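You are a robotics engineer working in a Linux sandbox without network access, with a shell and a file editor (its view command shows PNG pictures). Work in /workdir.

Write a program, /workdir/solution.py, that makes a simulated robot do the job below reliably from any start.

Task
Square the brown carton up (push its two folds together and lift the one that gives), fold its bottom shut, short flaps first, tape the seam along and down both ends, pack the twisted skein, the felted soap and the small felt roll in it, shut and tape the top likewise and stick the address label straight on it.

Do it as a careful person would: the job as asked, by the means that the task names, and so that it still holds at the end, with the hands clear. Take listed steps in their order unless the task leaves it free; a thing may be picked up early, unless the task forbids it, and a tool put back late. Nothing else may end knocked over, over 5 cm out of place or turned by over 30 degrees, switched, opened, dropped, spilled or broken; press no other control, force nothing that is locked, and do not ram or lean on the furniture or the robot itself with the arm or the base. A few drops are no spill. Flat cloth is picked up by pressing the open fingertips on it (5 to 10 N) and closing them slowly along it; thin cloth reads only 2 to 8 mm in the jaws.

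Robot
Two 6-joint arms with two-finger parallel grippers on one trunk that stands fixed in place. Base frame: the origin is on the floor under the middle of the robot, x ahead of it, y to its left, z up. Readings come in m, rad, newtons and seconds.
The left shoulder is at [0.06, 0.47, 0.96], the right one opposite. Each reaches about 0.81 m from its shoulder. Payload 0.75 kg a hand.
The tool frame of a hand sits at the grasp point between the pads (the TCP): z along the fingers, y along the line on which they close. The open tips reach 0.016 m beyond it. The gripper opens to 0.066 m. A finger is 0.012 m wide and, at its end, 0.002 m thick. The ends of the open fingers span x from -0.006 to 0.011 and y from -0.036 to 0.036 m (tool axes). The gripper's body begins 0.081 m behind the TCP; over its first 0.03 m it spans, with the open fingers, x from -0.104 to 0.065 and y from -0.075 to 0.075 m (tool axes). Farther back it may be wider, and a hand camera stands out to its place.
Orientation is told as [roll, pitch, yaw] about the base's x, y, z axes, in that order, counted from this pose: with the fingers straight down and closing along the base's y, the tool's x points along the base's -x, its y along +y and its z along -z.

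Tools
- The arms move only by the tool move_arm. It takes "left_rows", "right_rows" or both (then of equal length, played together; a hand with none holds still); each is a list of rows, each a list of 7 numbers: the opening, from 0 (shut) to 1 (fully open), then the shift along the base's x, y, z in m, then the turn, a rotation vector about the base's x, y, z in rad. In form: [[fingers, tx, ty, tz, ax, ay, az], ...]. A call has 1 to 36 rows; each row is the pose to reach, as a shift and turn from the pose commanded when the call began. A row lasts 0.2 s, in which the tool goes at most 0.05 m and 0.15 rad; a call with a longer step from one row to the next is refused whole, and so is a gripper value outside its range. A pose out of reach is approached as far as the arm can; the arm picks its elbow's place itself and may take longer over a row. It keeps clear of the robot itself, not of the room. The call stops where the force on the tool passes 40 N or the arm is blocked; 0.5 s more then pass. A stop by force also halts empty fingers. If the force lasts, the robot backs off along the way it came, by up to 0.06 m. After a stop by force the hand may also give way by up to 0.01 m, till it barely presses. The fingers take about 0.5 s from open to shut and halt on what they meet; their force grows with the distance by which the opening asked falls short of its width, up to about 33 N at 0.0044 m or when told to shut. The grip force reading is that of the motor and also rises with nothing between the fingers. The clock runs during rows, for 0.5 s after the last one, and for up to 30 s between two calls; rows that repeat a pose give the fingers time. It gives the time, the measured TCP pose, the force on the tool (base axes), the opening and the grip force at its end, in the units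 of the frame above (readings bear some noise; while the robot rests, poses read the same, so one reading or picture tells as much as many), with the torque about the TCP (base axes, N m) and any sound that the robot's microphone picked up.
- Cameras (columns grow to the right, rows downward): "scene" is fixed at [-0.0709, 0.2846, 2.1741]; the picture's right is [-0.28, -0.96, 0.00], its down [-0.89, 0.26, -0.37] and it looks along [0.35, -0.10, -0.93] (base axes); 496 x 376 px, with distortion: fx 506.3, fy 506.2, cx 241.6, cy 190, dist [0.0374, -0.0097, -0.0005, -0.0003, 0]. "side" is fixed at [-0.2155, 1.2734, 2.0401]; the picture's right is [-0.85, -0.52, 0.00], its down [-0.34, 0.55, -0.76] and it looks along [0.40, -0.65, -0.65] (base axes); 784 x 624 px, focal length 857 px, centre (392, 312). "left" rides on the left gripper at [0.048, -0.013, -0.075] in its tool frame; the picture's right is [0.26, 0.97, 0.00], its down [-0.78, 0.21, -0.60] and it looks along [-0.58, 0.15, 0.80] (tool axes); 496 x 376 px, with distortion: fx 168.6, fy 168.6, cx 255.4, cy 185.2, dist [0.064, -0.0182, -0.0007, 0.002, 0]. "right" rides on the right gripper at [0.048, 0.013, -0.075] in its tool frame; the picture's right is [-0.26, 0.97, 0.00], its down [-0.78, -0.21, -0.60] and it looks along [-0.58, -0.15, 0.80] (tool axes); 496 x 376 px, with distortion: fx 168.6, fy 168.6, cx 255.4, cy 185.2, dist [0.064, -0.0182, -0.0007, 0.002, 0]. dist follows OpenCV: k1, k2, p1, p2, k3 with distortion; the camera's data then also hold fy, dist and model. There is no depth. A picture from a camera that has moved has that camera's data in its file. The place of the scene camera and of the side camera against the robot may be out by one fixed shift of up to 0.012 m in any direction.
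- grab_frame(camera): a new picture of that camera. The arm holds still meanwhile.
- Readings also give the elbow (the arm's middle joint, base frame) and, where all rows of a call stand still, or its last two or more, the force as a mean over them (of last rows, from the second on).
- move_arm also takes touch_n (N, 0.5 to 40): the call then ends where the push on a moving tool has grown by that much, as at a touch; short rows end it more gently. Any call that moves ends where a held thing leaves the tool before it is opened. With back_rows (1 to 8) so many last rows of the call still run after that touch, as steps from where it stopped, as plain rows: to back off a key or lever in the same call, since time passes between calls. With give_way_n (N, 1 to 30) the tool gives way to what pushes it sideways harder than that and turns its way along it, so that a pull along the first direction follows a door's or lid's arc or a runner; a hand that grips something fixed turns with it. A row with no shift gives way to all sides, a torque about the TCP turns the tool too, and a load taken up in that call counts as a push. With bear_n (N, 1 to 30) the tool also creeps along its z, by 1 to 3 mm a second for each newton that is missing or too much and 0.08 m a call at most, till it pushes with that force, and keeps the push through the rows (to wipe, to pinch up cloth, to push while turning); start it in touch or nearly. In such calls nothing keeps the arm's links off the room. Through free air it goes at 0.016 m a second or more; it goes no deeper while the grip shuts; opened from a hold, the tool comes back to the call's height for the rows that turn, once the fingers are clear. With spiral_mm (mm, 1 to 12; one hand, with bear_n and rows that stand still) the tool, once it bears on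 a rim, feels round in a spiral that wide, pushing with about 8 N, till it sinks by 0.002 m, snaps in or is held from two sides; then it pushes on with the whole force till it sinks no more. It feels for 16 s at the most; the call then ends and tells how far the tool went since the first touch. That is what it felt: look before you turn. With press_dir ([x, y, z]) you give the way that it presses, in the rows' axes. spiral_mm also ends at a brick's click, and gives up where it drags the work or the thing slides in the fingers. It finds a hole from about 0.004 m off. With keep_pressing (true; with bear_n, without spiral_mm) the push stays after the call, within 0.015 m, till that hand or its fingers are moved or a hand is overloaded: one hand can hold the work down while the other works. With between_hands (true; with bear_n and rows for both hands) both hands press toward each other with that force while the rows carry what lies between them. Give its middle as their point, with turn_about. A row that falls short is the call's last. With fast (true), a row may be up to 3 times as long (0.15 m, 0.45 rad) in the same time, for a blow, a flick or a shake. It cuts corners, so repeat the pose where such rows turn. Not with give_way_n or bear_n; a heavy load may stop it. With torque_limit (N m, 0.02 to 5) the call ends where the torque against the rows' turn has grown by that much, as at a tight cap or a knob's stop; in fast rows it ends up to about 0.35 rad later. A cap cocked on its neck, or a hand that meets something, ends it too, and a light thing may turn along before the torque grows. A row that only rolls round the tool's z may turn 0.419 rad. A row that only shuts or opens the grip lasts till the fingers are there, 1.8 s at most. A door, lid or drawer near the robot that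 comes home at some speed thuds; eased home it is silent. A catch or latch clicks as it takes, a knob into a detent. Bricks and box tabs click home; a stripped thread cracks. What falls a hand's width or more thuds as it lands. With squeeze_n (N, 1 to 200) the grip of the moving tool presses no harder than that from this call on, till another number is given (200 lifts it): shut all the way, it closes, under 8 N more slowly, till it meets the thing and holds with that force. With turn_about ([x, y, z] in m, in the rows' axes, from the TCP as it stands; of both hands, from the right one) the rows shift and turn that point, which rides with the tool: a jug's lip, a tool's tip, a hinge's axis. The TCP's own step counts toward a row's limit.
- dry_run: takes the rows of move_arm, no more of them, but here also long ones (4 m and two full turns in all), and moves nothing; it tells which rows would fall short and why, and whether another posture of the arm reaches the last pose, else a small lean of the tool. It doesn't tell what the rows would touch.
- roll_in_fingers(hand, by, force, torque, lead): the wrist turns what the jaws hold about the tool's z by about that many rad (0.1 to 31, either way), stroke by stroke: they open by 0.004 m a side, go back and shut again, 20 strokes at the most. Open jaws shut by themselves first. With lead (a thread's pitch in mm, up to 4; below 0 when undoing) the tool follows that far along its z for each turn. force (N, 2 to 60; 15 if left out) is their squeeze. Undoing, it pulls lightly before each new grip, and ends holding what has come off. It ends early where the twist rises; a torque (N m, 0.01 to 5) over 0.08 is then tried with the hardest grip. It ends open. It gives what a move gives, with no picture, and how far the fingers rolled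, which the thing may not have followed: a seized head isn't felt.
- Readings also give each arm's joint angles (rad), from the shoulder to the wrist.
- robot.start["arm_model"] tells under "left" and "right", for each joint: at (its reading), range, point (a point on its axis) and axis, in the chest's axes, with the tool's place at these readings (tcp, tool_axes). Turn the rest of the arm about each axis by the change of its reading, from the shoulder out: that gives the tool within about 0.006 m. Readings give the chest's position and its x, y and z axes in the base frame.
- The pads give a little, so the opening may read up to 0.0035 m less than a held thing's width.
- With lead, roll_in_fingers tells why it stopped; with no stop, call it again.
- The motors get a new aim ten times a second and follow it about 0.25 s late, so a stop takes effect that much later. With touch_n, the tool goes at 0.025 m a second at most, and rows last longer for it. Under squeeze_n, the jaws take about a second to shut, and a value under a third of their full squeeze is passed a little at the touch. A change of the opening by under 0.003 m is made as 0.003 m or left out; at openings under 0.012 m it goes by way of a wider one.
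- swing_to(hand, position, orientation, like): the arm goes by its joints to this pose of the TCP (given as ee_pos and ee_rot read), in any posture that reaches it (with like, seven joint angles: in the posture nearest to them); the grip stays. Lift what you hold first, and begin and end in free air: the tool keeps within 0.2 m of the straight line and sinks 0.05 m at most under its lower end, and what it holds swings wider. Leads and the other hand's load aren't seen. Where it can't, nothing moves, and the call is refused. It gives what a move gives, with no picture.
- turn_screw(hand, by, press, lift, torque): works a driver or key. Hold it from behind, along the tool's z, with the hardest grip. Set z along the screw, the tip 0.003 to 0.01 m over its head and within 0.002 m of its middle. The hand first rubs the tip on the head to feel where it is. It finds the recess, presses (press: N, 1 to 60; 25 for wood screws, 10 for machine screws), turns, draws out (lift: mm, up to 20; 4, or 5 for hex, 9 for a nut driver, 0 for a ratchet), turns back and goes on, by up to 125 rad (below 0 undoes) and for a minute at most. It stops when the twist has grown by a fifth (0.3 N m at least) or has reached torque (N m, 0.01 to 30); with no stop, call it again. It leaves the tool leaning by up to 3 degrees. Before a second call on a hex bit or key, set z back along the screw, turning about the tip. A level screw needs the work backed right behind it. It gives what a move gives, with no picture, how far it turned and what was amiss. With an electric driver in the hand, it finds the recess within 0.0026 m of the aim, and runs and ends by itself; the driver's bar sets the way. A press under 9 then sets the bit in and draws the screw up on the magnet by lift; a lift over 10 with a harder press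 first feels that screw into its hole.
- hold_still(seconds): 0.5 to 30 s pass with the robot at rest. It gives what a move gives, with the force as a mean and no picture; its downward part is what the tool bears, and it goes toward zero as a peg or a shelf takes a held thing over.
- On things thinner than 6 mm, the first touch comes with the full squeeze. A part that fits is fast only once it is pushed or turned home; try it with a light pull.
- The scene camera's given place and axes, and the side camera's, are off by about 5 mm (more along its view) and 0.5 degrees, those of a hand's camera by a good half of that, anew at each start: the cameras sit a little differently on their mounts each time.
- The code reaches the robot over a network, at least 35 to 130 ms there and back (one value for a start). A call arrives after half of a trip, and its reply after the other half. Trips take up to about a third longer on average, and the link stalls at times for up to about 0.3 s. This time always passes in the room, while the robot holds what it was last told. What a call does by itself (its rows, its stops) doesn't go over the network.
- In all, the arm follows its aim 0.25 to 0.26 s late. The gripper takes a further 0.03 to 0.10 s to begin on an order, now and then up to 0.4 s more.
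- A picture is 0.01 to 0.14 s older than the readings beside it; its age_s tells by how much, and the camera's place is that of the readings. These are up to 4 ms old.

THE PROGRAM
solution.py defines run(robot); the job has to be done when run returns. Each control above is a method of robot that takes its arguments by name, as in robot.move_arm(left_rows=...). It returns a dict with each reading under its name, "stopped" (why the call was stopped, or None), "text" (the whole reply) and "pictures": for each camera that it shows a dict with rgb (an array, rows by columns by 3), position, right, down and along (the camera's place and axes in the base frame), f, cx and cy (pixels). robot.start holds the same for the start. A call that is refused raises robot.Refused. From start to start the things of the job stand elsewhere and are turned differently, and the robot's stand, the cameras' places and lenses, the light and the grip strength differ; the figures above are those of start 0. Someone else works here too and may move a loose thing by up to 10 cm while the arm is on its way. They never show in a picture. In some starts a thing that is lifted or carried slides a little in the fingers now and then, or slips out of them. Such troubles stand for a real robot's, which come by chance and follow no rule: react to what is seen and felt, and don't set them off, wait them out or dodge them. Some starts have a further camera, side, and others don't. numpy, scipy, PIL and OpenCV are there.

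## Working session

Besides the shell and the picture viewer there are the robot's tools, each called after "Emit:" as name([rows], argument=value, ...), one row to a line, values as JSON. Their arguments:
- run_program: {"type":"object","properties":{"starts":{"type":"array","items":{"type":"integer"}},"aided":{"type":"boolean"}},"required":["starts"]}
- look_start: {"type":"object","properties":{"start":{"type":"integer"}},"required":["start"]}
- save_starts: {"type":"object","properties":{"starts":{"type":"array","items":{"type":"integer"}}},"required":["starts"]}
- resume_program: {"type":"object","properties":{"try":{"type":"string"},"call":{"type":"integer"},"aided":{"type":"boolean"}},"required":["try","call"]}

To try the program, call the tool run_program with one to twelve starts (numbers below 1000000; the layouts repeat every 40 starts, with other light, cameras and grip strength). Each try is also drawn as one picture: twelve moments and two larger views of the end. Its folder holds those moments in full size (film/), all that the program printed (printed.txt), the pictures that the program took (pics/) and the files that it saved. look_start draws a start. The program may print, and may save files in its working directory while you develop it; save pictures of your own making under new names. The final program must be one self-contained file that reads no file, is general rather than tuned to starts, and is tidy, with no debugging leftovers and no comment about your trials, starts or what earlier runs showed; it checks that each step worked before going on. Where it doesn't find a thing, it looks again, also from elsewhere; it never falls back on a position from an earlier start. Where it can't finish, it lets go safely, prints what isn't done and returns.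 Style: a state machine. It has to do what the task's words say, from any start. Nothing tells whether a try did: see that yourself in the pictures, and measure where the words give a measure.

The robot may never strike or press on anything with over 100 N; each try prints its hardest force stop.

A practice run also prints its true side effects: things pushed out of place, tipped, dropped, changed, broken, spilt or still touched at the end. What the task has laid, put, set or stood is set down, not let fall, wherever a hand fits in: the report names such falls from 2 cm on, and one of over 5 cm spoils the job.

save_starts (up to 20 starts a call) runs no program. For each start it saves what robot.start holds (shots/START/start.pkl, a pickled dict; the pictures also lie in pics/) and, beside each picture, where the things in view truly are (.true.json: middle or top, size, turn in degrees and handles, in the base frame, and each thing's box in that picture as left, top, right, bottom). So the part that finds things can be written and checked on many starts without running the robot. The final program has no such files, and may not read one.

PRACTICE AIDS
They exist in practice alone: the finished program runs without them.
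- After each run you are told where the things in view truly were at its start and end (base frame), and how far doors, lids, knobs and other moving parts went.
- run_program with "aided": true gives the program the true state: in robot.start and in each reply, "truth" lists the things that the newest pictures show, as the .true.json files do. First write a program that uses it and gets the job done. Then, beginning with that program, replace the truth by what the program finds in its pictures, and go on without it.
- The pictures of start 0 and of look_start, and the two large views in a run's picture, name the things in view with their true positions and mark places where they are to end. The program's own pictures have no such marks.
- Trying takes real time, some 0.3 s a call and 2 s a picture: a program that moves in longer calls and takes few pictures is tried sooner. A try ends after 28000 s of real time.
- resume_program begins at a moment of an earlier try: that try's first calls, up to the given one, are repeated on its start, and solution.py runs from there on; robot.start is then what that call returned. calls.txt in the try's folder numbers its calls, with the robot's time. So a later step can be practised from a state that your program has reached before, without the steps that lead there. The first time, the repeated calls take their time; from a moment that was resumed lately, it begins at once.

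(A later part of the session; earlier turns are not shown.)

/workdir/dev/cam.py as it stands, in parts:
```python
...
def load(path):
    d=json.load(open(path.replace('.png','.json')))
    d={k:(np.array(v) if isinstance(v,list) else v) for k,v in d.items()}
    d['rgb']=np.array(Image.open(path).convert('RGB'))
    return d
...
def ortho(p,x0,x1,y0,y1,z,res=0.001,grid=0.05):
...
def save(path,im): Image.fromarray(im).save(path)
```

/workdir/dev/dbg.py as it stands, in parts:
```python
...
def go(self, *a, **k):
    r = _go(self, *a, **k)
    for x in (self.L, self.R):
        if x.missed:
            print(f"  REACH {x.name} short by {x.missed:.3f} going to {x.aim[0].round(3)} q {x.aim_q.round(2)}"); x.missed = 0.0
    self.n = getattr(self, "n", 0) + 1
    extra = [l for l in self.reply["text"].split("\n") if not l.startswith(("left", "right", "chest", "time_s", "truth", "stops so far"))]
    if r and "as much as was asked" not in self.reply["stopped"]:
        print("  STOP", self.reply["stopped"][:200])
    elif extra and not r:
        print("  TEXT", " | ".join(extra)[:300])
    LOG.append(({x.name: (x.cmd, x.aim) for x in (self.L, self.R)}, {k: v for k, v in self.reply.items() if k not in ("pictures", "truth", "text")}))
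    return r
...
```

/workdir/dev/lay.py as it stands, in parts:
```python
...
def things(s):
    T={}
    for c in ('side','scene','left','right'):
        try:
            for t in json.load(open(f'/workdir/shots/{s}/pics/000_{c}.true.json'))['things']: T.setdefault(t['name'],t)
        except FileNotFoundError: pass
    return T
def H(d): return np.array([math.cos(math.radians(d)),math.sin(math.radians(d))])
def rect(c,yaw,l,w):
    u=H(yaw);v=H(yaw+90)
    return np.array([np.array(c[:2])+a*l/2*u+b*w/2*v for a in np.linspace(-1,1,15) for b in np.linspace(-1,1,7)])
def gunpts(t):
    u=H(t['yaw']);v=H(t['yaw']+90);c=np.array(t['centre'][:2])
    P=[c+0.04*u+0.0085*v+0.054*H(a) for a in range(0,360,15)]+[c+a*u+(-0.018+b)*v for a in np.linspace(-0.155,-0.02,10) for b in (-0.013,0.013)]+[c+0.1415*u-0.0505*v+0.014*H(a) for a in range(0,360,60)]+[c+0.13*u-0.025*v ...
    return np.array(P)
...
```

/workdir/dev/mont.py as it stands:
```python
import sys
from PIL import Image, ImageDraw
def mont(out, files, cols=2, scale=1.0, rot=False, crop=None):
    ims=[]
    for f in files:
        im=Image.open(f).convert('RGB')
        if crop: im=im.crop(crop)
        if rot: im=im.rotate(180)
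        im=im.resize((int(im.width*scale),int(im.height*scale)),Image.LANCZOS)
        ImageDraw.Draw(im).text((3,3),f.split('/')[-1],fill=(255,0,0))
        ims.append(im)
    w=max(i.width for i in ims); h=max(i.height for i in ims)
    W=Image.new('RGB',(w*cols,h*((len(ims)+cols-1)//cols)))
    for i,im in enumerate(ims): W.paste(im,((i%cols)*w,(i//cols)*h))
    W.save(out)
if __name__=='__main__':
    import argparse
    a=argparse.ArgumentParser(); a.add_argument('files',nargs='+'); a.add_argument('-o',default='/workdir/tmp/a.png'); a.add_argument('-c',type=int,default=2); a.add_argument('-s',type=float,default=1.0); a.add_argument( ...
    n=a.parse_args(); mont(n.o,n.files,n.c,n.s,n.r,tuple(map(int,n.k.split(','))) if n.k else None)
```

Emit:
resume_program(try="055_start2", call=270, aided=true)

```text
start 2: the program ran to its end; ended at 384 s after 41 calls; force stops 0; side effects: order front top is still touched; picture: runs/056_start2/film.png
truly, at the start (base frame, m): brown carton middle [0.379, 0.138, 0.742], turned -82.0 degrees; twisted skein middle [0.294, 0.369, 0.758], turned -112.0 degrees; brown carton inside top [0.335, 0.132, 0.813], turned -82.0 degrees; felted soap middle [0.41, 0.369, 0.756], turned 144.0 degrees; small felt roll middle [0.496, 0.365, 0.759], turned -94.0 degrees; address label middle [0.541, -0.487, 0.815], turned -92.0 degrees; brown carton back bottom flap middle [0.312, -0.013, 0.751], turned to 0.0 degrees (shut 90.0, open 0.0); brown carton back wall middle [0.398, -0.001, 0.751], turned to 178.0 degrees (shut 90.0, open 0.0); leaflet middle [0.634, 0.27, 0.887], turned -90.0 degrees; brown carton left wall middle [0.374, 0.172, 0.748], turned to 2.0 degrees (shut 90.0, open 0.0); brown carton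 left top flap middle [0.456, 0.184, 0.748], turned to 0.0 degrees (shut 90.0, open 0.0); brown carton front bottom flap middle [0.293, 0.126, 0.742], turned to 0.0 degrees (shut 90.0, open 0.0); brown carton left bottom flap middle [0.292, 0.161, 0.748], turned to 0.0 degrees (shut 90.0, open 0.0); brown carton back top flap middle [0.483, 0.011, 0.751], turned to 0.0 degrees (shut 90.0, open 0.0); brown carton front top flap middle [0.464, 0.149, 0.742], turned to 0.0 degrees (shut 90.0, open 0.0); teal tape gun middle [0.481, -0.309, 0.769], turned -6.0 degrees
truly, at the end (base frame, m): brown carton middle [0.37, 0.115, 0.792], turned -27.0 degrees; twisted skein middle [0.294, 0.369, 0.758], turned -112.0 degrees; brown carton inside top [0.337, 0.051, 0.748], turned -27.0 degrees; felted soap middle [0.41, 0.369, 0.756], turned 144.0 degrees; small felt roll middle [0.496, 0.365, 0.759], turned -94.0 degrees; address label middle [0.541, -0.487, 0.815], turned -92.0 degrees; brown carton front top flap middle [0.37, 0.115, 0.879], turned to -0.0 degrees (shut 90.0, open 0.0); brown carton left top flap middle [0.252, 0.095, 0.874], turned to 12.8 degrees (shut 90.0, open 0.0); brown carton left wall middle [0.245, 0.099, 0.792], turned to 87.3 degrees (shut 90.0, open 0.0); brown carton back top flap middle [0.31, -0.016, 0.879], turned to -0.2 degrees (shut 90.0, open 0.0); brown carton right top flap middle [0.403, 0.016, 0.832], turned to 102.3 degrees (shut 90.0, open 0.0); brown carton front bottom flap middle [0.353, 0.083, 0.742], turned to 90.3 degrees (shut 90.0, open 0.0); brown carton left bottom flap middle [0.277, 0.084, 0.747], turned to 91.5 degrees (shut 90.0, open 0.0); brown carton back wall middle [0.31, -0.015, 0.792], turned to 92.7 degrees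 (shut 90.0, open 0.0); brown carton back bottom flap middle [0.326, 0.016, 0.742], turned to 90.5 degrees (shut 90.0, open 0.0); brown carton right bottom flap middle [0.403, 0.016, 0.753], turned to 101.5 degrees (shut 90.0, open 0.0)
truly, parts that move: brown carton back bottom flap turns from 90 (shut) to 0 (open) degrees: 0 at the start, 0 to 90.6 on the way, 90.5 at the end; brown carton back wall turns from 90 (shut) to 0 (open) degrees: 178 at the start, 92.7 to 178 on the way, 92.7 at the end; brown carton left wall turns from 90 (shut) to 0 (open) degrees: 2 at the start, 2 to 87.3 on the way, 87.3 at the end; brown carton left top flap turns from 90 (shut) to 0 (open) degrees: 0 at the start, 0 to 12.8 on the way, 12.8 at the end; brown carton front bottom flap turns from 90 (shut) to 0 (open) degrees: 0 at the start, 0 to 90.4 on the way, 90.3 at the end; brown carton left bottom flap turns from 90 (shut) to 0 (open) degrees: 0 at the start, 0 to 93.9 on the way, 91.5 at the end; brown carton back top flap turns from 90 (shut) to 0 (open) degrees: 0 at the start, -1.4 to 2.2 on the way, -0.2 at the end; brown carton front top flap turns from 90 (shut) to 0 (open) degrees: 0 at the start, -0.7 to 2.3 on the way, -0 at the end
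tf=-1 ltf=13 lw=87 rbf=102 rtf=172 rw=87 
   q [0.9  0.36 1.66 0.   1.12 0.42] [ 0.88  1.08  0.56  0.04  1.33 -0.21]
  REACH right short by 0.006 going to [0.438 0.018 0.913] q [ 0.9   1.01  0.43  0.03  1.53 -0.2 ]
   T ([0.371, 0.113, 0.792], -26.0, 90) btf=-0 bw=93 fbf=90 ftf=-1 lbf=92 ltf=13 lw=87 rbf=102 rtf=102 rw=87 
   T ([0.371, 0.113, 0.792], -26.0, 90) btf=-0 bw=93 fbf=90 ftf=-0 lbf=92 ltf=13 lw=87 rbf=102 rtf=102 rw=87 
  REACH right short by 0.009 going to [0.452 0.008 0.908] q [ 0.87  1.02  0.43  0.04  1.52 -0.23]
   T ([0.371, 0.113, 0.792], -26.0, 90) btf=-0 bw=93 fbf=90 ftf=-0 lbf=92 ltf=13 lw=87 rbf=102 rtf=102 rw=87 
  REACH right short by 0.026 going to [ 0.436 -0.002  0.966] q [ 0.88  0.91  0.43  0.04  1.62 -0.21]
   T ([0.371, 0.113, 0.792], -26.0, 90) btf=-0 bw=93 fbf=90 ftf=-0 lbf=92 ltf=13 lw=87 rbf=102 rtf=102 rw=87 
  REACH right short by 0.038 going to [ 0.484 -0.019  0.901] q [ 0.8   1.03  0.43  0.05  1.51 -0.3 ]
  REACH right short by 0.006 going to [0.402 0.043 0.86 ] q [ 0.98  0.98  0.66  0.02  1.33 -0.13]
   T ([0.372, 0.116, 0.792], -27.0, 86) btf=-0 bw=93 fbf=90 ftf=2 lbf=92 ltf=13 lw=87 rbf=102 rtf=102 rw=87 
  REACH right short by 0.019 going to [0.406 0.021 0.968] q [ 0.95  0.91  0.43  0.03  1.63 -0.15]
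   T ([0.372, 0.116, 0.792], -27.0, 86) btf=-0 bw=93 fbf=90 ftf=2 lbf=92 ltf=13 lw=87 rbf=102 rtf=102 rw=87 
  REACH right short by 0.038 going to [ 0.484 -0.019  0.901] q [ 0.8   1.03  0.43  0.05  1.51 -0.3 ]
  REACH right short by 0.006 going to [0.481 0.007 0.786] q [ 0.85  1.2   0.48 -0.01  1.28 -0.16]
  STOP stopped in row 11 (right hand): the arm was blocked; the commanded pose is now the measured one
   T ([0.37, 0.115, 0.792], -27.0, 90) bbf=90 btf=-0 fbf=90 ftf=0 lbf=92 ltf=13 lw=87 rbf=102 rtf=102 rw=87 
  REACH right short by 0.019 going to [0.406 0.021 0.968] q [ 0.95  0.91  0.43  0.03  1.63 -0.15]
   T ([0.37, 0.115, 0.792], -27.0, 90) bbf=90 btf=-0 bw=93 fbf=90 ftf=0 lbf=92 ltf=13 lw=87 rtf=102 rw=87 
  REACH right short by 0.038 going to [ 0.484 -0.019  0.901] q [ 0.8   1.03  0.43  0.05  1.51 -0.3 ]
  REACH right short by 0.006 going to [0.406 0.041 0.834] q [ 0.97  1.    0.7   0.02  1.26 -0.14]
   T ([0.37, 0.115, 0.792], -27.0, 90) btf=-0 bw=93 fbf=90 ftf=0 lbf=92 ltf=13 lw=87 rbf=102 rtf=102 rw=87 
  REACH right short by 0.019 going to [0.406 0.021 0.968] q [ 0.95  0.91  0.43  0.03  1.63 -0.15]
   T ([0.37, 0.115, 0.792], -27.0, 90) bbf=90 btf=-0 bw=93 fbf=90 ftf=-0 lbf=92 ltf=13 lw=87 rbf=102 rtf=102
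```

```bash
cd /workdir/dev; cat lay.py; cat cam.py
```

```text
import json, numpy as np, math
def things(s):
    T={}
    for c in ('side','scene','left','right'):
        try:
            for t in json.load(open(f'/workdir/shots/{s}/pics/000_{c}.true.json'))['things']: T.setdefault(t['name'],t)
        except FileNotFoundError: pass
    return T
def H(d): return np.array([math.cos(math.radians(d)),math.sin(math.radians(d))])
def rect(c,yaw,l,w):
    u=H(yaw);v=H(yaw+90)
    return np.array([np.array(c[:2])+a*l/2*u+b*w/2*v for a in np.linspace(-1,1,15) for b in np.linspace(-1,1,7)])
def gunpts(t):
    u=H(t['yaw']);v=H(t['yaw']+90);c=np.array(t['centre'][:2])
    P=[c+0.04*u+0.0085*v+0.054*H(a) for a in range(0,360,15)]+[c+a*u+(-0.018+b)*v for a in np.linspace(-0.155,-0.02,10) for b in (-0.013,0.013)]+[c+0.1415*u-0.0505*v+0.014*H(a) for a in range(0,360,60)]+[c+0.13*u-0.025*v]
    return np.array(P)
if __name__=='__main__':
  for s in range(40):
    T=things(s); c=T['brown carton']; e=H(c['yaw']); n=H(c['yaw']+90); C=np.array(c['centre'][:2])
    items=np.vstack([rect(T[k]['centre'],T[k]['yaw'],*T[k]['size'][:2]) for k in ('twisted skein','felted soap','small felt roll') if k in T])
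    if 'teal tape gun' not in T or 'address label' not in T: print(s,C,c['yaw'],'hidden',[k for k in ('teal tape gun','address label') if k not in T]); continue
    g=gunpts(T['teal tape gun'])
    def clear(P,side,band):
        a=(P-C)@e; b=(P-C)@n
        m=np.abs(b)<band
        if not m.any(): return 0.3
        return min(0.3,(-0.105-a[m].max()) if side<0 else (a[m].min()-0.245))
    print(s,C,int(c['yaw']),'L %.3f %.3f  R %.3f %.3f'%(clear(items,-1,0.05),clear(items,-1,0.125),clear(g,1,0.05),clear(g,1,0.125)),'gun',T['teal tape gun']['centre'][:2],int(T['teal tape gun']['yaw']),'lab',T['address label']['centre'][:2] if 'address label' in T else None,int(T['address label']['yaw']),'leaf',T['leaflet']['centre'][:2],int(T['leaflet']['yaw']))
import json, numpy as np, cv2
from PIL import Image
def load(path):
    d=json.load(open(path.replace('.png','.json')))
    d={k:(np.array(v) if isinstance(v,list) else v) for k,v in d.items()}
    d['rgb']=np.array(Image.open(path).convert('RGB'))
    return d
def K(p): return np.array([[p['f'],0,p['cx']],[0,p.get('fy',p['f']),p['cy']],[0,0,1.]])
def proj(p,P):
    P=np.asarray(P,float); sh=P.shape[:-1]
    c=(P.reshape(-1,3)-p['position'])@np.array([p['right'],p['down'],p['along']]).T
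    x,y=c[:,0]/c[:,2],c[:,1]/c[:,2]
    k1,k2,p1,p2,k3=p.get('dist',np.zeros(5)); r2=x*x+y*y; s=1+k1*r2+k2*r2*r2+k3*r2**3
    u=x*s+2*p1*x*y+p2*(r2+2*x*x); v=y*s+p1*(r2+2*y*y)+2*p2*x*y
    out=np.stack([u*p['f']+p['cx'],v*p.get('fy',p['f'])+p['cy']],-1)
    out[(c[:,2]<=0)|(r2>4)]=-1e4
    return out.reshape(*sh,2)
def ray(p,uv):
    uv=np.asarray(uv,float).reshape(-1,1,2)
    n=cv2.undistortPoints(uv,K(p),np.asarray(p.get('dist',np.zeros(5)),float)).reshape(-1,2)
    return n[:,:1]*p['right']+n[:,1:]*p['down']+p['along']
def onz(p,uv,z):
    d=ray(p,uv); return p['position']+d*((z-p['position'][2])/d[:,2:])
def ortho(p,x0,x1,y0,y1,z,res=0.001,grid=0.05):
    xs=np.arange(x1,x0,-res); ys=np.arange(y1,y0,-res)
    P=np.stack([*np.meshgrid(xs,ys,indexing='ij'),np.full((len(xs),len(ys)),z)],-1)
    uv=proj(p,P).astype(np.float32)
    im=cv2.remap(p['rgb'],uv[...,0],uv[...,1],cv2.INTER_CUBIC)
    if grid:
        for x in np.arange(np.ceil(x0/grid)*grid,x1,grid):
            r=int(round((x1-x)/res)); cv2.line(im,(0,r),(12,r),(255,0,0),1); cv2.putText(im,f'{x:.2f}',(14,r+4),0,0.35,(255,0,0))
            for y in np.arange(np.ceil(y0/grid)*grid,y1,grid):
                cv2.circle(im,(int(round((y1-y)/res)),r),1,(255,0,0),-1)
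        for y in np.arange(np.ceil(y0/grid)*grid,y1,grid):
            c=int(round((y1-y)/res)); cv2.line(im,(c,0),(c,12),(255,0,0),1); cv2.putText(im,f'{y:.2f}',(c-14,22),0,0.35,(255,0,0))
    return im
def save(path,im): Image.fromarray(im).save(path)
```

```bash
cd /workdir/dev; cat > draw.py <<'E'
from lay import *
import cv2, cam
def tile(s, extra=None):
    T=things(s); p=cam.load(f'/workdir/shots/{s}/pics/000_scene.png')
    res=0.004; x0,x1,y0,y1=0.15,0.80,-0.70,0.75
    im=cam.ortho(p,x0,x1,y0,y1,0.745,res,0).copy()
    def px(P): P=np.atleast_2d(P); return np.round(np.stack([(y1-P[:,1])/res,(x1-P[:,0])/res],-1)).astype(np.int32)
    def poly(P,col): cv2.polylines(im,[cv2.convexHull(px(P))],True,col,1)
    for k in ('twisted skein','felted soap','small felt roll','address label','leaflet'):
        if k in T: poly(rect(T[k]['centre'],T[k]['yaw'],*T[k]['size'][:2]),(0,0,255))
    c=T['brown carton']; poly(rect(np.array(c['centre'][:2])+0.07*H(c['yaw']),c['yaw'],0.35,0.241),(255,255,255))
    if 'teal tape gun' in T: poly(gunpts(T['teal tape gun']),(0,0,255))
    poly(rect([0.36,0],-30,0.214,0.147),(255,0,0))
    cv2.putText(im,str(s),(3,14),0,0.5,(255,0,255),2)
    return im
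if __name__=='__main__':
    ims=[tile(s) for s in range(40)]
    cam.save('/workdir/tmp/a.png',np.vstack([np.hstack(ims[i:i+5]) for i in range(0,40,5)]))
E
python3 draw.py
```

```text
Traceback (most recent call last):
  File "/workdir/dev/draw.py", line 17, in <module>
    ims=[tile(s) for s in range(40)]
         ~~~~^^^
  File "/workdir/dev/draw.py", line 11, in tile
    c=T['brown carton']; poly(rect(np.array(c['centre'][:2])+0.07*H(c['yaw']),c['yaw'],0.35,0.241),(255,255,255))
      ~^^^^^^^^^^^^^^^^
KeyError: 'brown carton'
```

View /workdir/tmp/a.png

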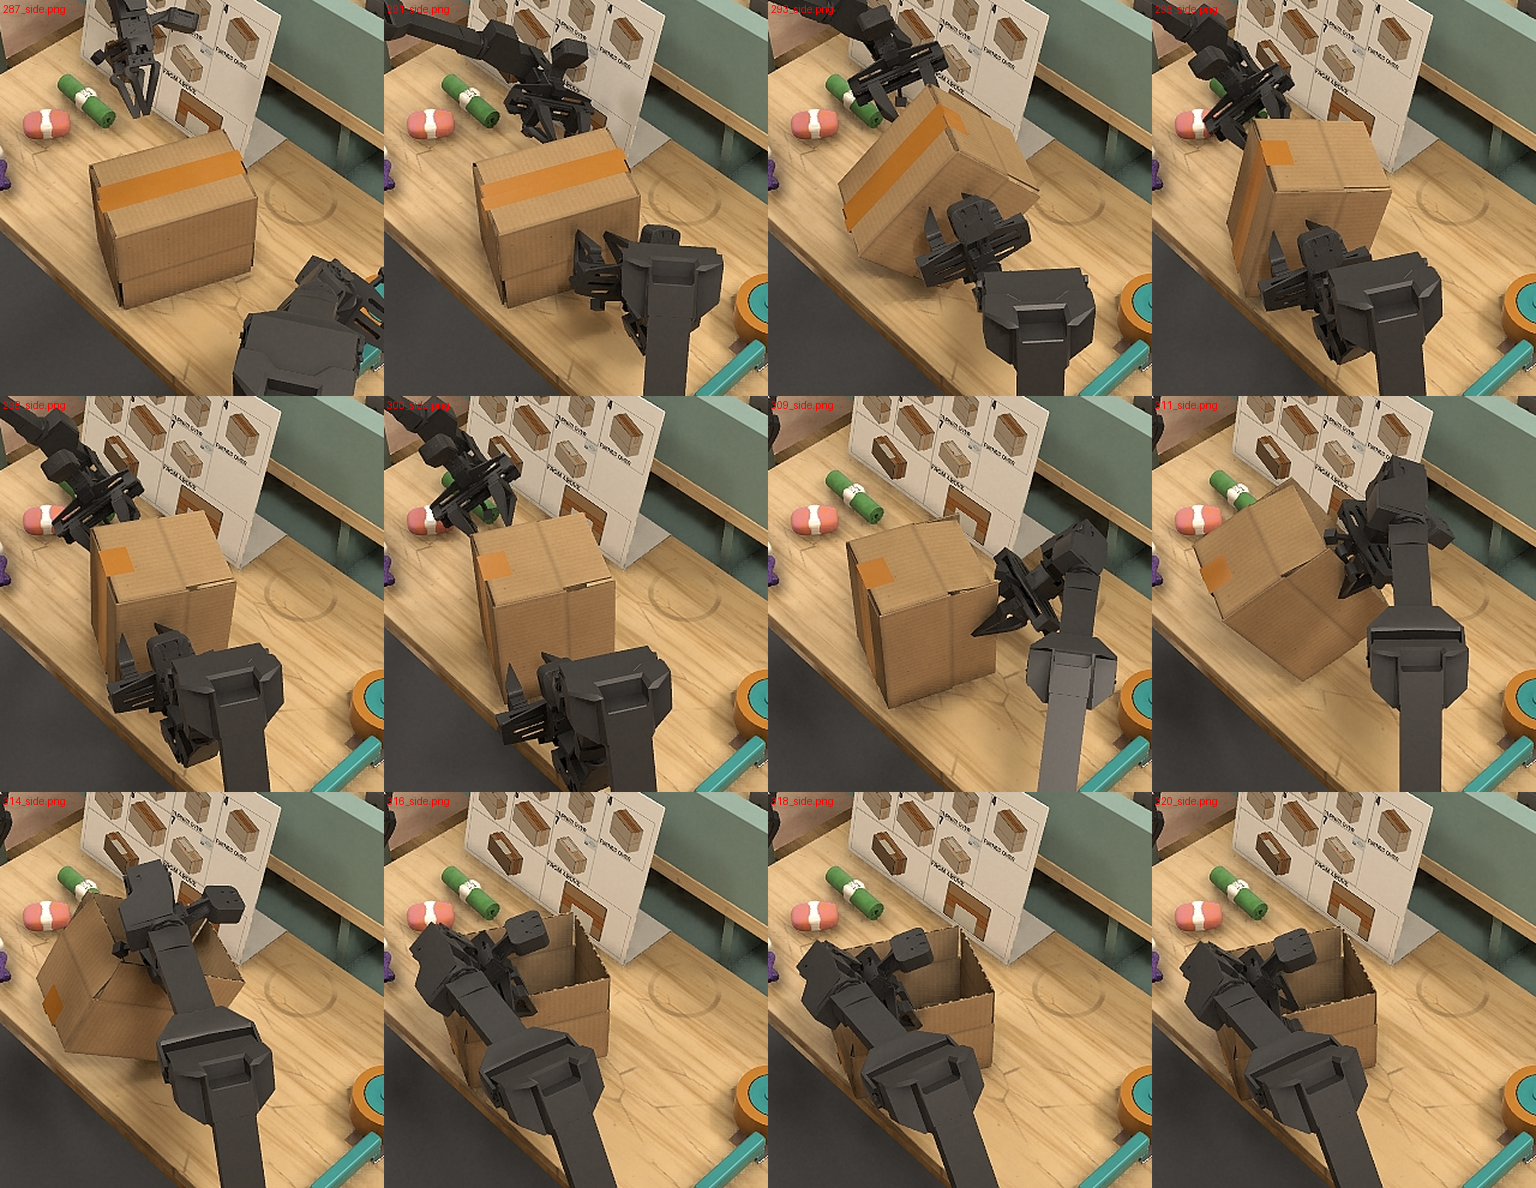

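```bash
cd /workdir/dev; sed -i "s/    c=T\['brown carton'\]; poly(/    c=T.get('brown carton')\n    if c: poly(/" draw.py; python3 draw.py && cp ../tmp/a.png ../tmp/layouts.png
```

```text
(no output)
```

View /workdir/tmp/layouts.png

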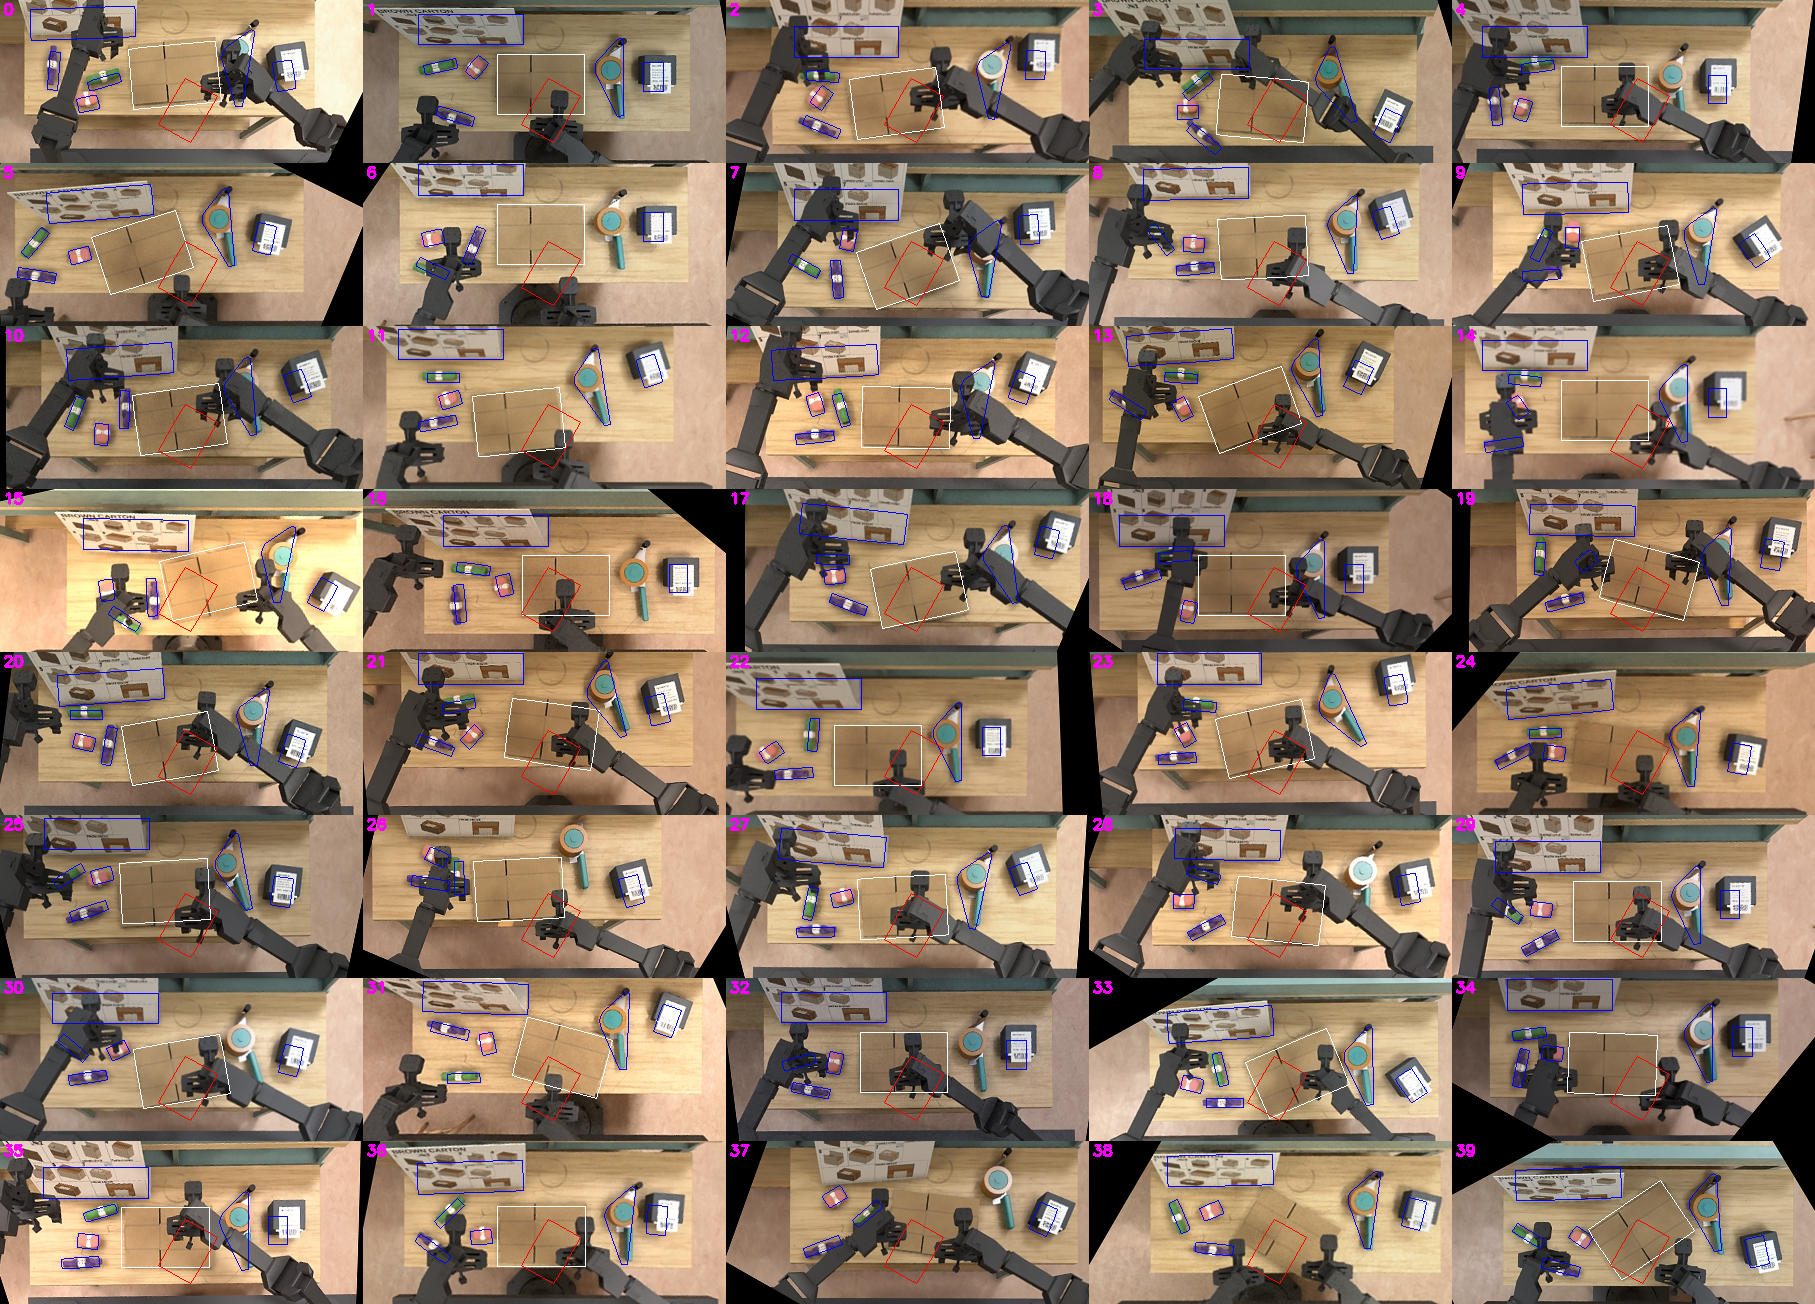

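```bash
cd /workdir/dev; cat > edge.py <<'E'
from lay import *
import cv2, cam, pickle
out=[]
for s in range(40):
    T=things(s); p=cam.load(f'/workdir/shots/{s}/pics/000_scene.png'); res=0.002
    im=cam.ortho(p,0.15,0.50,-0.45,0.55,0.74,res,0).astype(np.float32)
    im=cv2.GaussianBlur(im,(0,0),1.5)
    L=np.log(im+5); f=L[...,1]-L[...,2]*0.5-L[...,0]*0.5; g=L.mean(-1)
    d=np.median((g[:-4]-g[4:])+4*(f[:-4]-f[4:]),axis=1); k=d.argmax()
    x=0.5-(k+2)*res
    st=pickle.load(open(f'/workdir/shots/{s}/start.pkl','rb'))
    c=T.get('brown carton',{}); G=T.get('teal tape gun',{}); A=T.get('address label',{}); Lf=T.get('leaflet',{})
    print(s,'edge %.3f q %.2f'%(x,d[k]),'carton',c.get('centre',[0,0])[:2],c.get('yaw'),'gun',G.get('centre',[0,0])[:2],G.get('yaw'),'lab',A.get('centre',[0,0])[:2],A.get('yaw'),'leaf',Lf.get('centre',[0,0])[:2],'cam',np.round(p['position'],2), 'side' in st['pictures'])
    v=cam.ortho(p,0.15,0.50,-0.45,0.55,0.74,0.003,0).copy(); cv2.line(v,(0,int((0.5-x)/0.003)),(30,int((0.5-x)/0.003)),(255,0,0)); cv2.putText(v,str(s),(3,14),0,0.5,(255,0,255),2); out.append(v)
cam.save('/workdir/tmp/a.png',np.vstack([np.hstack(out[i:i+5]) for i in range(0,40,5)]))
E
python3 edge.py
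```

```text
0 edge 0.208 q 0.50 carton [0.495, 0.122] -85.0 gun [0.531, -0.195] -3.0 lab [0.499, -0.385] -81.0 leaf [0.709, 0.42] cam [-0.07  0.28  2.17] True
1 edge 0.160 q 0.73 carton [0.465, 0.11] -90.0 gun [0.489, -0.243] 6.0 lab [0.495, -0.41] -90.0 leaf [0.684, 0.32] cam [0.52 0.02 1.87] True
2 edge 0.228 q 0.37 carton [0.379, 0.138] -82.0 gun [0.481, -0.309] -6.0 lab [0.541, -0.487] -92.0 leaf [0.634, 0.27] cam [0.   0.21 1.84] True
3 edge 0.220 q 0.81 carton [0.375, 0.128] -95.0 gun [0.451, -0.232] 23.0 lab [0.299, -0.443] -115.0 leaf [0.584, 0.32] cam [-0.19 -0.27  2.17] True
4 edge 0.244 q 0.45 carton [0.415, 0.21] -90.0 gun [0, 0] None lab [0.445, -0.31] -90.0 leaf [0.634, 0.42] cam [0.06 0.09 1.82] True
5 edge 0.166 q 0.67 carton [0.422, 0.247] -72.0 gun [0.539, -0.127] 11.0 lab [0.499, -0.306] -103.0 leaf [0.638, 0.352] cam [0.51 0.07 1.9 ] True
6 edge 0.156 q 0.36 carton [0.515, 0.11] -90.0 gun [0, 0] None lab [0.545, -0.41] -90.0 leaf [0.734, 0.32] cam [0.5  0.17 1.88] True
7 edge 0.224 q 0.38 carton [0.365, 0.09] -71.0 gun [0.422, -0.276] -4.0 lab [0.535, -0.46] -86.0 leaf [0.634, 0.27] cam [0.03 0.16 1.86] True
8 edge 0.182 q 0.44 carton [0.46, 0.125] -87.0 gun [0.514, -0.268] 3.0 lab [0.563, -0.435] -72.0 leaf [0.718, 0.324] cam [0.19 0.04 1.9 ] True
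9 edge 0.198 q 0.40 carton [0.388, 0.106] -79.0 gun [0.472, -0.237] -3.0 lab [0.451, -0.46] -56.0 leaf [0.661, 0.258] cam [0.16 0.1  1.86] True
10 edge 0.190 q 0.61 carton [0.418, 0.103] -82.0 gun [0.515, -0.215] 11.0 lab [0.562, -0.438] -71.0 leaf [0.661, 0.271] cam [0.02 0.1  1.85] True
11 edge 0.176 q 0.60 carton [0.41, 0.197] -84.0 gun [0.55, -0.167] 16.0 lab [0.622, -0.394] -72.0 leaf [0.727, 0.4] cam [0.45 0.13 1.92] True
12 edge 0.196 q 0.57 carton [0.436, 0.102] -91.0 gun [0.508, -0.246] -5.0 lab [0.556, -0.432] -110.0 leaf [0.656, 0.356] cam [0.04 0.17 1.85] True
13 edge 0.196 q 0.54 carton [0.443, 0.173] -70.0 gun [0.591, -0.128] 9.0 lab [0.596, -0.326] -115.0 leaf [0.716, 0.388] cam [-0.04  0.17  2.21] True
14 edge 0.188 q 0.38 carton [0.465, 0.21] -90.0 gun [0.489, -0.144] 6.0 lab [0.495, -0.31] -90.0 leaf [0.684, 0.42] cam [0.17 0.39 1.84] True
15 edge 0.216 q 0.46 carton [0.417, -0.014] -77.0 gun [0.504, -0.354] -6.0 lab [0.38, -0.538] -120.0 leaf [0.618, 0.208] cam [0.4  0.03 1.89] True
16 edge 0.158 q 0.57 carton [0.415, 0.01] -90.0 gun [0, 0] None lab [0.445, -0.51] -90.0 leaf [0.634, 0.22] cam [ 0.44 -0.19  1.86] True
17 edge 0.178 q 0.47 carton [0.385, 0.048] -78.0 gun [0.494, -0.35] 14.0 lab [0.587, -0.532] -105.0 leaf [0.662, 0.243] cam [0.06 0.11 1.85] True
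18 edge 0.242 q 0.40 carton [0.415, 0.21] -90.0 gun [0.439, -0.144] 6.0 lab [0.445, -0.31] -90.0 leaf [0.634, 0.42] cam [0.   0.48 2.14] True
19 edge 0.208 q 0.42 carton [0.456, 0.031] -105.0 gun [0.49, -0.312] 4.0 lab [0.539, -0.529] -100.0 leaf [0.677, 0.23] cam [-0.09  0.08  2.15] True
20 edge 0.186 q 0.44 carton [0.403, 0.141] -80.0 gun [0.504, -0.255] -3.0 lab [0.406, -0.417] -109.0 leaf [0.661, 0.308] cam [0.11 0.06 1.83] True
21 edge 0.188 q 0.46 carton [0.483, 0.067] -98.0 gun [0.603, -0.22] 20.0 lab [0.571, -0.427] -76.0 leaf [0.734, 0.32] cam [0.21 0.03 1.89] True
22 edge 0.164 q 0.45 carton [0.387, 0.214] -90.0 gun [0.439, -0.144] 6.0 lab [0.445, -0.31] -90.0 leaf [0.634, 0.42] cam [ 0.37 -0.01  1.86] True
23 edge 0.200 q 0.56 carton [0.439, 0.115] -77.0 gun [0.554, -0.25] 31.0 lab [0.649, -0.476] -80.0 leaf [0.734, 0.27] cam [-0.05  0.04  2.2 ] True
24 edge 0.176 q 0.47 carton [0, 0] None gun [0.42, -0.183] 1.0 lab [0.374, -0.399] -100.0 leaf [0.612, 0.321] cam [0.46 0.17 1.89] True
25 edge 0.170 q 0.37 carton [0.493, 0.162] -87.0 gun [0.568, -0.183] 17.0 lab [0.494, -0.376] -97.0 leaf [0.726, 0.363] cam [0.1  0.04 1.83] True
26 edge 0.188 q 0.43 carton [0.5, 0.197] -87.0 gun [0, 0] None lab [0.498, -0.323] -75.0 leaf [0, 0] cam [0.09 0.23 2.13] True
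27 edge 0.288 q 0.49 carton [0.43, 0.114] -87.0 gun [0.502, -0.232] -6.0 lab [0.547, -0.437] -70.0 leaf [0.669, 0.326] cam [0.1  0.01 1.87] True
28 edge 0.184 q 0.56 carton [0.426, 0.064] -96.0 gun [0, 0] None lab [0.505, -0.526] -79.0 leaf [0.684, 0.197] cam [0.11 0.14 1.84] True
29 edge 0.180 q 0.47 carton [0.415, 0.16] -90.0 gun [0.439, -0.194] 6.0 lab [0.445, -0.36] -90.0 leaf [0.634, 0.37] cam [0.09 0.2  1.87] True
30 edge 0.190 q 0.49 carton [0.416, 0.094] -80.0 gun [0, 0] None lab [0.472, -0.412] -104.0 leaf [0.681, 0.33] cam [0.08 0.11 1.83] True
31 edge 0.174 q 0.67 carton [0.501, 0.022] -105.0 gun [0.589, -0.26] 4.0 lab [0.63, -0.465] -110.0 leaf [0.722, 0.301] cam [ 0.58 -0.2   1.9 ] True
32 edge 0.282 q 0.42 carton [0.465, 0.11] -90.0 gun [0, 0] None lab [0.495, -0.41] -90.0 leaf [0.684, 0.32] cam [-0.    0.02  2.19] True
33 edge 0.232 q 0.34 carton [0.393, -0.018] -67.0 gun [0.446, -0.336] 7.0 lab [0.371, -0.537] -56.0 leaf [0.616, 0.226] cam [ 0.43 -0.    2.23] True
34 edge 0.332 q 0.16 carton [0.46, 0.18] -92.0 gun [0.539, -0.244] 6.0 lab [0.545, -0.41] -90.0 leaf [0.734, 0.32] cam [0.2  0.32 1.8 ] True
35 edge 0.230 q 0.47 carton [0.415, 0.16] -90.0 gun [0.439, -0.194] 6.0 lab [0.445, -0.36] -90.0 leaf [0.634, 0.37] cam [0.1  0.01 1.87] True
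36 edge 0.294 q 0.17 carton [0.419, 0.108] -90.0 gun [0.463, -0.277] 0.0 lab [0.485, -0.424] -94.0 leaf [0.657, 0.323] cam [0.41 0.12 1.9 ] True
37 edge 0.174 q 0.49 carton [0, 0] None gun [0, 0] None lab [0.489, -0.518] -113.0 leaf [0, 0] cam [0.02 0.22 2.14] True
38 edge 0.276 q 0.20 carton [0, 0] None gun [0.527, -0.347] -1.0 lab [0.51, -0.548] -104.0 leaf [0.684, 0.227] cam [0.49 0.16 2.24] True
39 edge 0.222 q 0.31 carton [0.406, 0.053] -56.0 gun [0.51, -0.267] 10.0 lab [0.359, -0.468] -77.0 leaf [0.63, 0.286] cam [0.54 0.12 2.22] True
```

View /workdir/tmp/a.png

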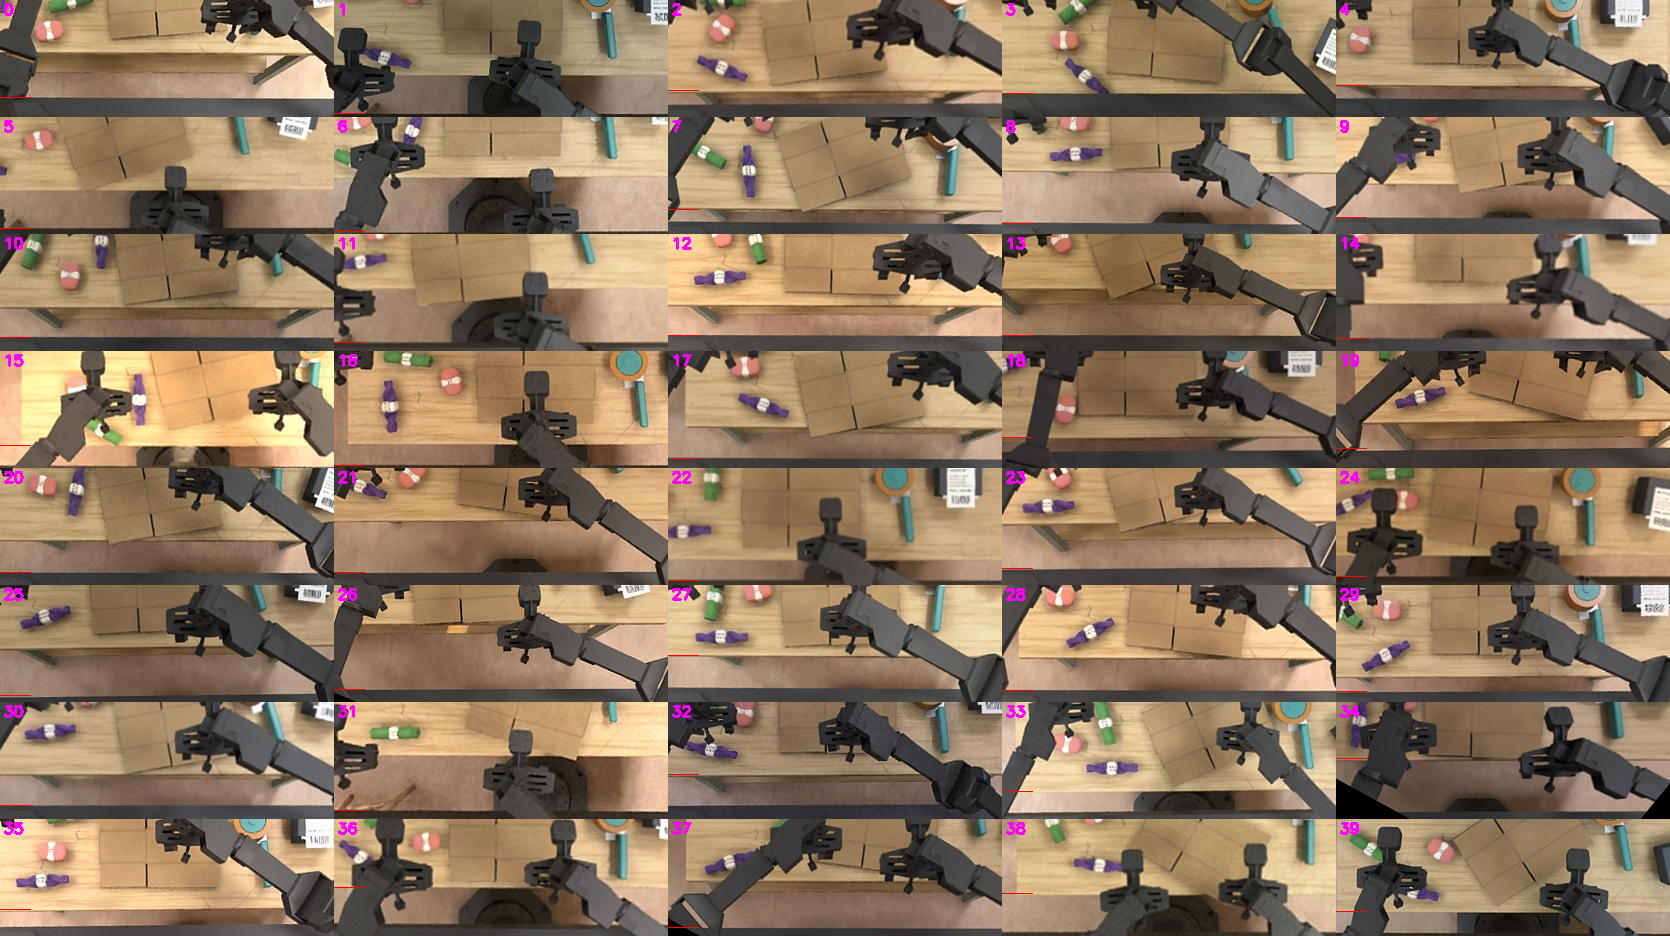

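```bash
cd /workdir; ls runs/011_start1/pics/*.png runs/011_start4/pics/*.png | xargs -n1 basename | tr '\n' ' '; sed -n '/^def run/,$p' runs/011_start1/solution.py; python3 dev/mont.py -r -c 4 -s 0.95 $(ls runs/011_start1/pics/*{left,right}.png | sed -n '3,14p')
```

```text
000_left.png 000_right.png 000_scene.png 000_side.png 003_left.png 004_right.png 012_left.png 013_right.png 020_left.png 021_right.png 028_left.png 029_right.png 036_left.png 037_right.png 044_left.png 045_right.png 052_left.png 053_right.png 060_left.png 061_right.png 068_left.png 069_right.png 076_left.png 077_right.png 084_left.png 085_right.png 092_left.png 093_right.png 100_left.png 101_right.png 108_left.png 109_right.png 116_left.png 117_right.png 124_left.png 125_right.png 132_left.png 133_right.png 140_left.png 141_right.png 147_left.png 148_right.png 156_left.png 157_right.png 163_left.png 164_right.png 171_left.png 172_right.png 179_left.png 180_right.png 187_left.png 188_right.png 000_left.png 000_right.png 000_scene.png 000_side.png 003_left.png 004_right.png 011_left.png 013_right.png 019_left.png 020_right.png 027_left.png 028_right.png 035_left.png 036_right.png 043_left.png 044_right.png 052_left.png 053_right.png 060_left.png 061_right.png 068_left.png 069_right.png 076_left.png 077_right.png 084_left.png 085_right.png 092_left.png 093_right.png 100_left.png 101_right.png 108_left.png 109_right.png 116_left.png 117_right.png 124_left.png 125_right.png 132_left.png 133_right.png 140_left.png 141_right.png 147_left.png 148_right.png 155_left.png 156_right.png 163_left.png 164_right.png 171_left.png 172_right.png 179_left.png 180_right.png 187_left.png 188_right.png def run(robot):
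    b = Bot(robot)
    rng = np.random.default_rng(1)
    for i in range(24):
        w = {}
        for a, s in ((b.L, 1), (b.R, -1)):
            while True:
                p = vec(rng.uniform(0.33, 0.52), s * rng.uniform(0.12, 0.3), rng.uniform(0.87, 1.0))
                R = ori(-s * rng.uniform(0, 80), rng.uniform(0, 60), rng.uniform(-50, 50))
                q, e = a.ik(p, R)
                if e < 0.001 and q[4] > 0.35 and q[2] > 0.4 and abs(q[3]) < 1.8 and abs(q[5]) < 2.5:
                    break
            w[a.name[0].upper()] = (p, R, 1)
        b.go(**w)
        b.go(L=(None,), R=(None,))
        b.look("left"); b.look("right"); b.log.append(("pic", i))
        for k in range(3):
            b.go(**{n: (p + rng.normal(size=3) * 0.004 * (k + 1), None) for n, (p, R, g) in w.items()})
```

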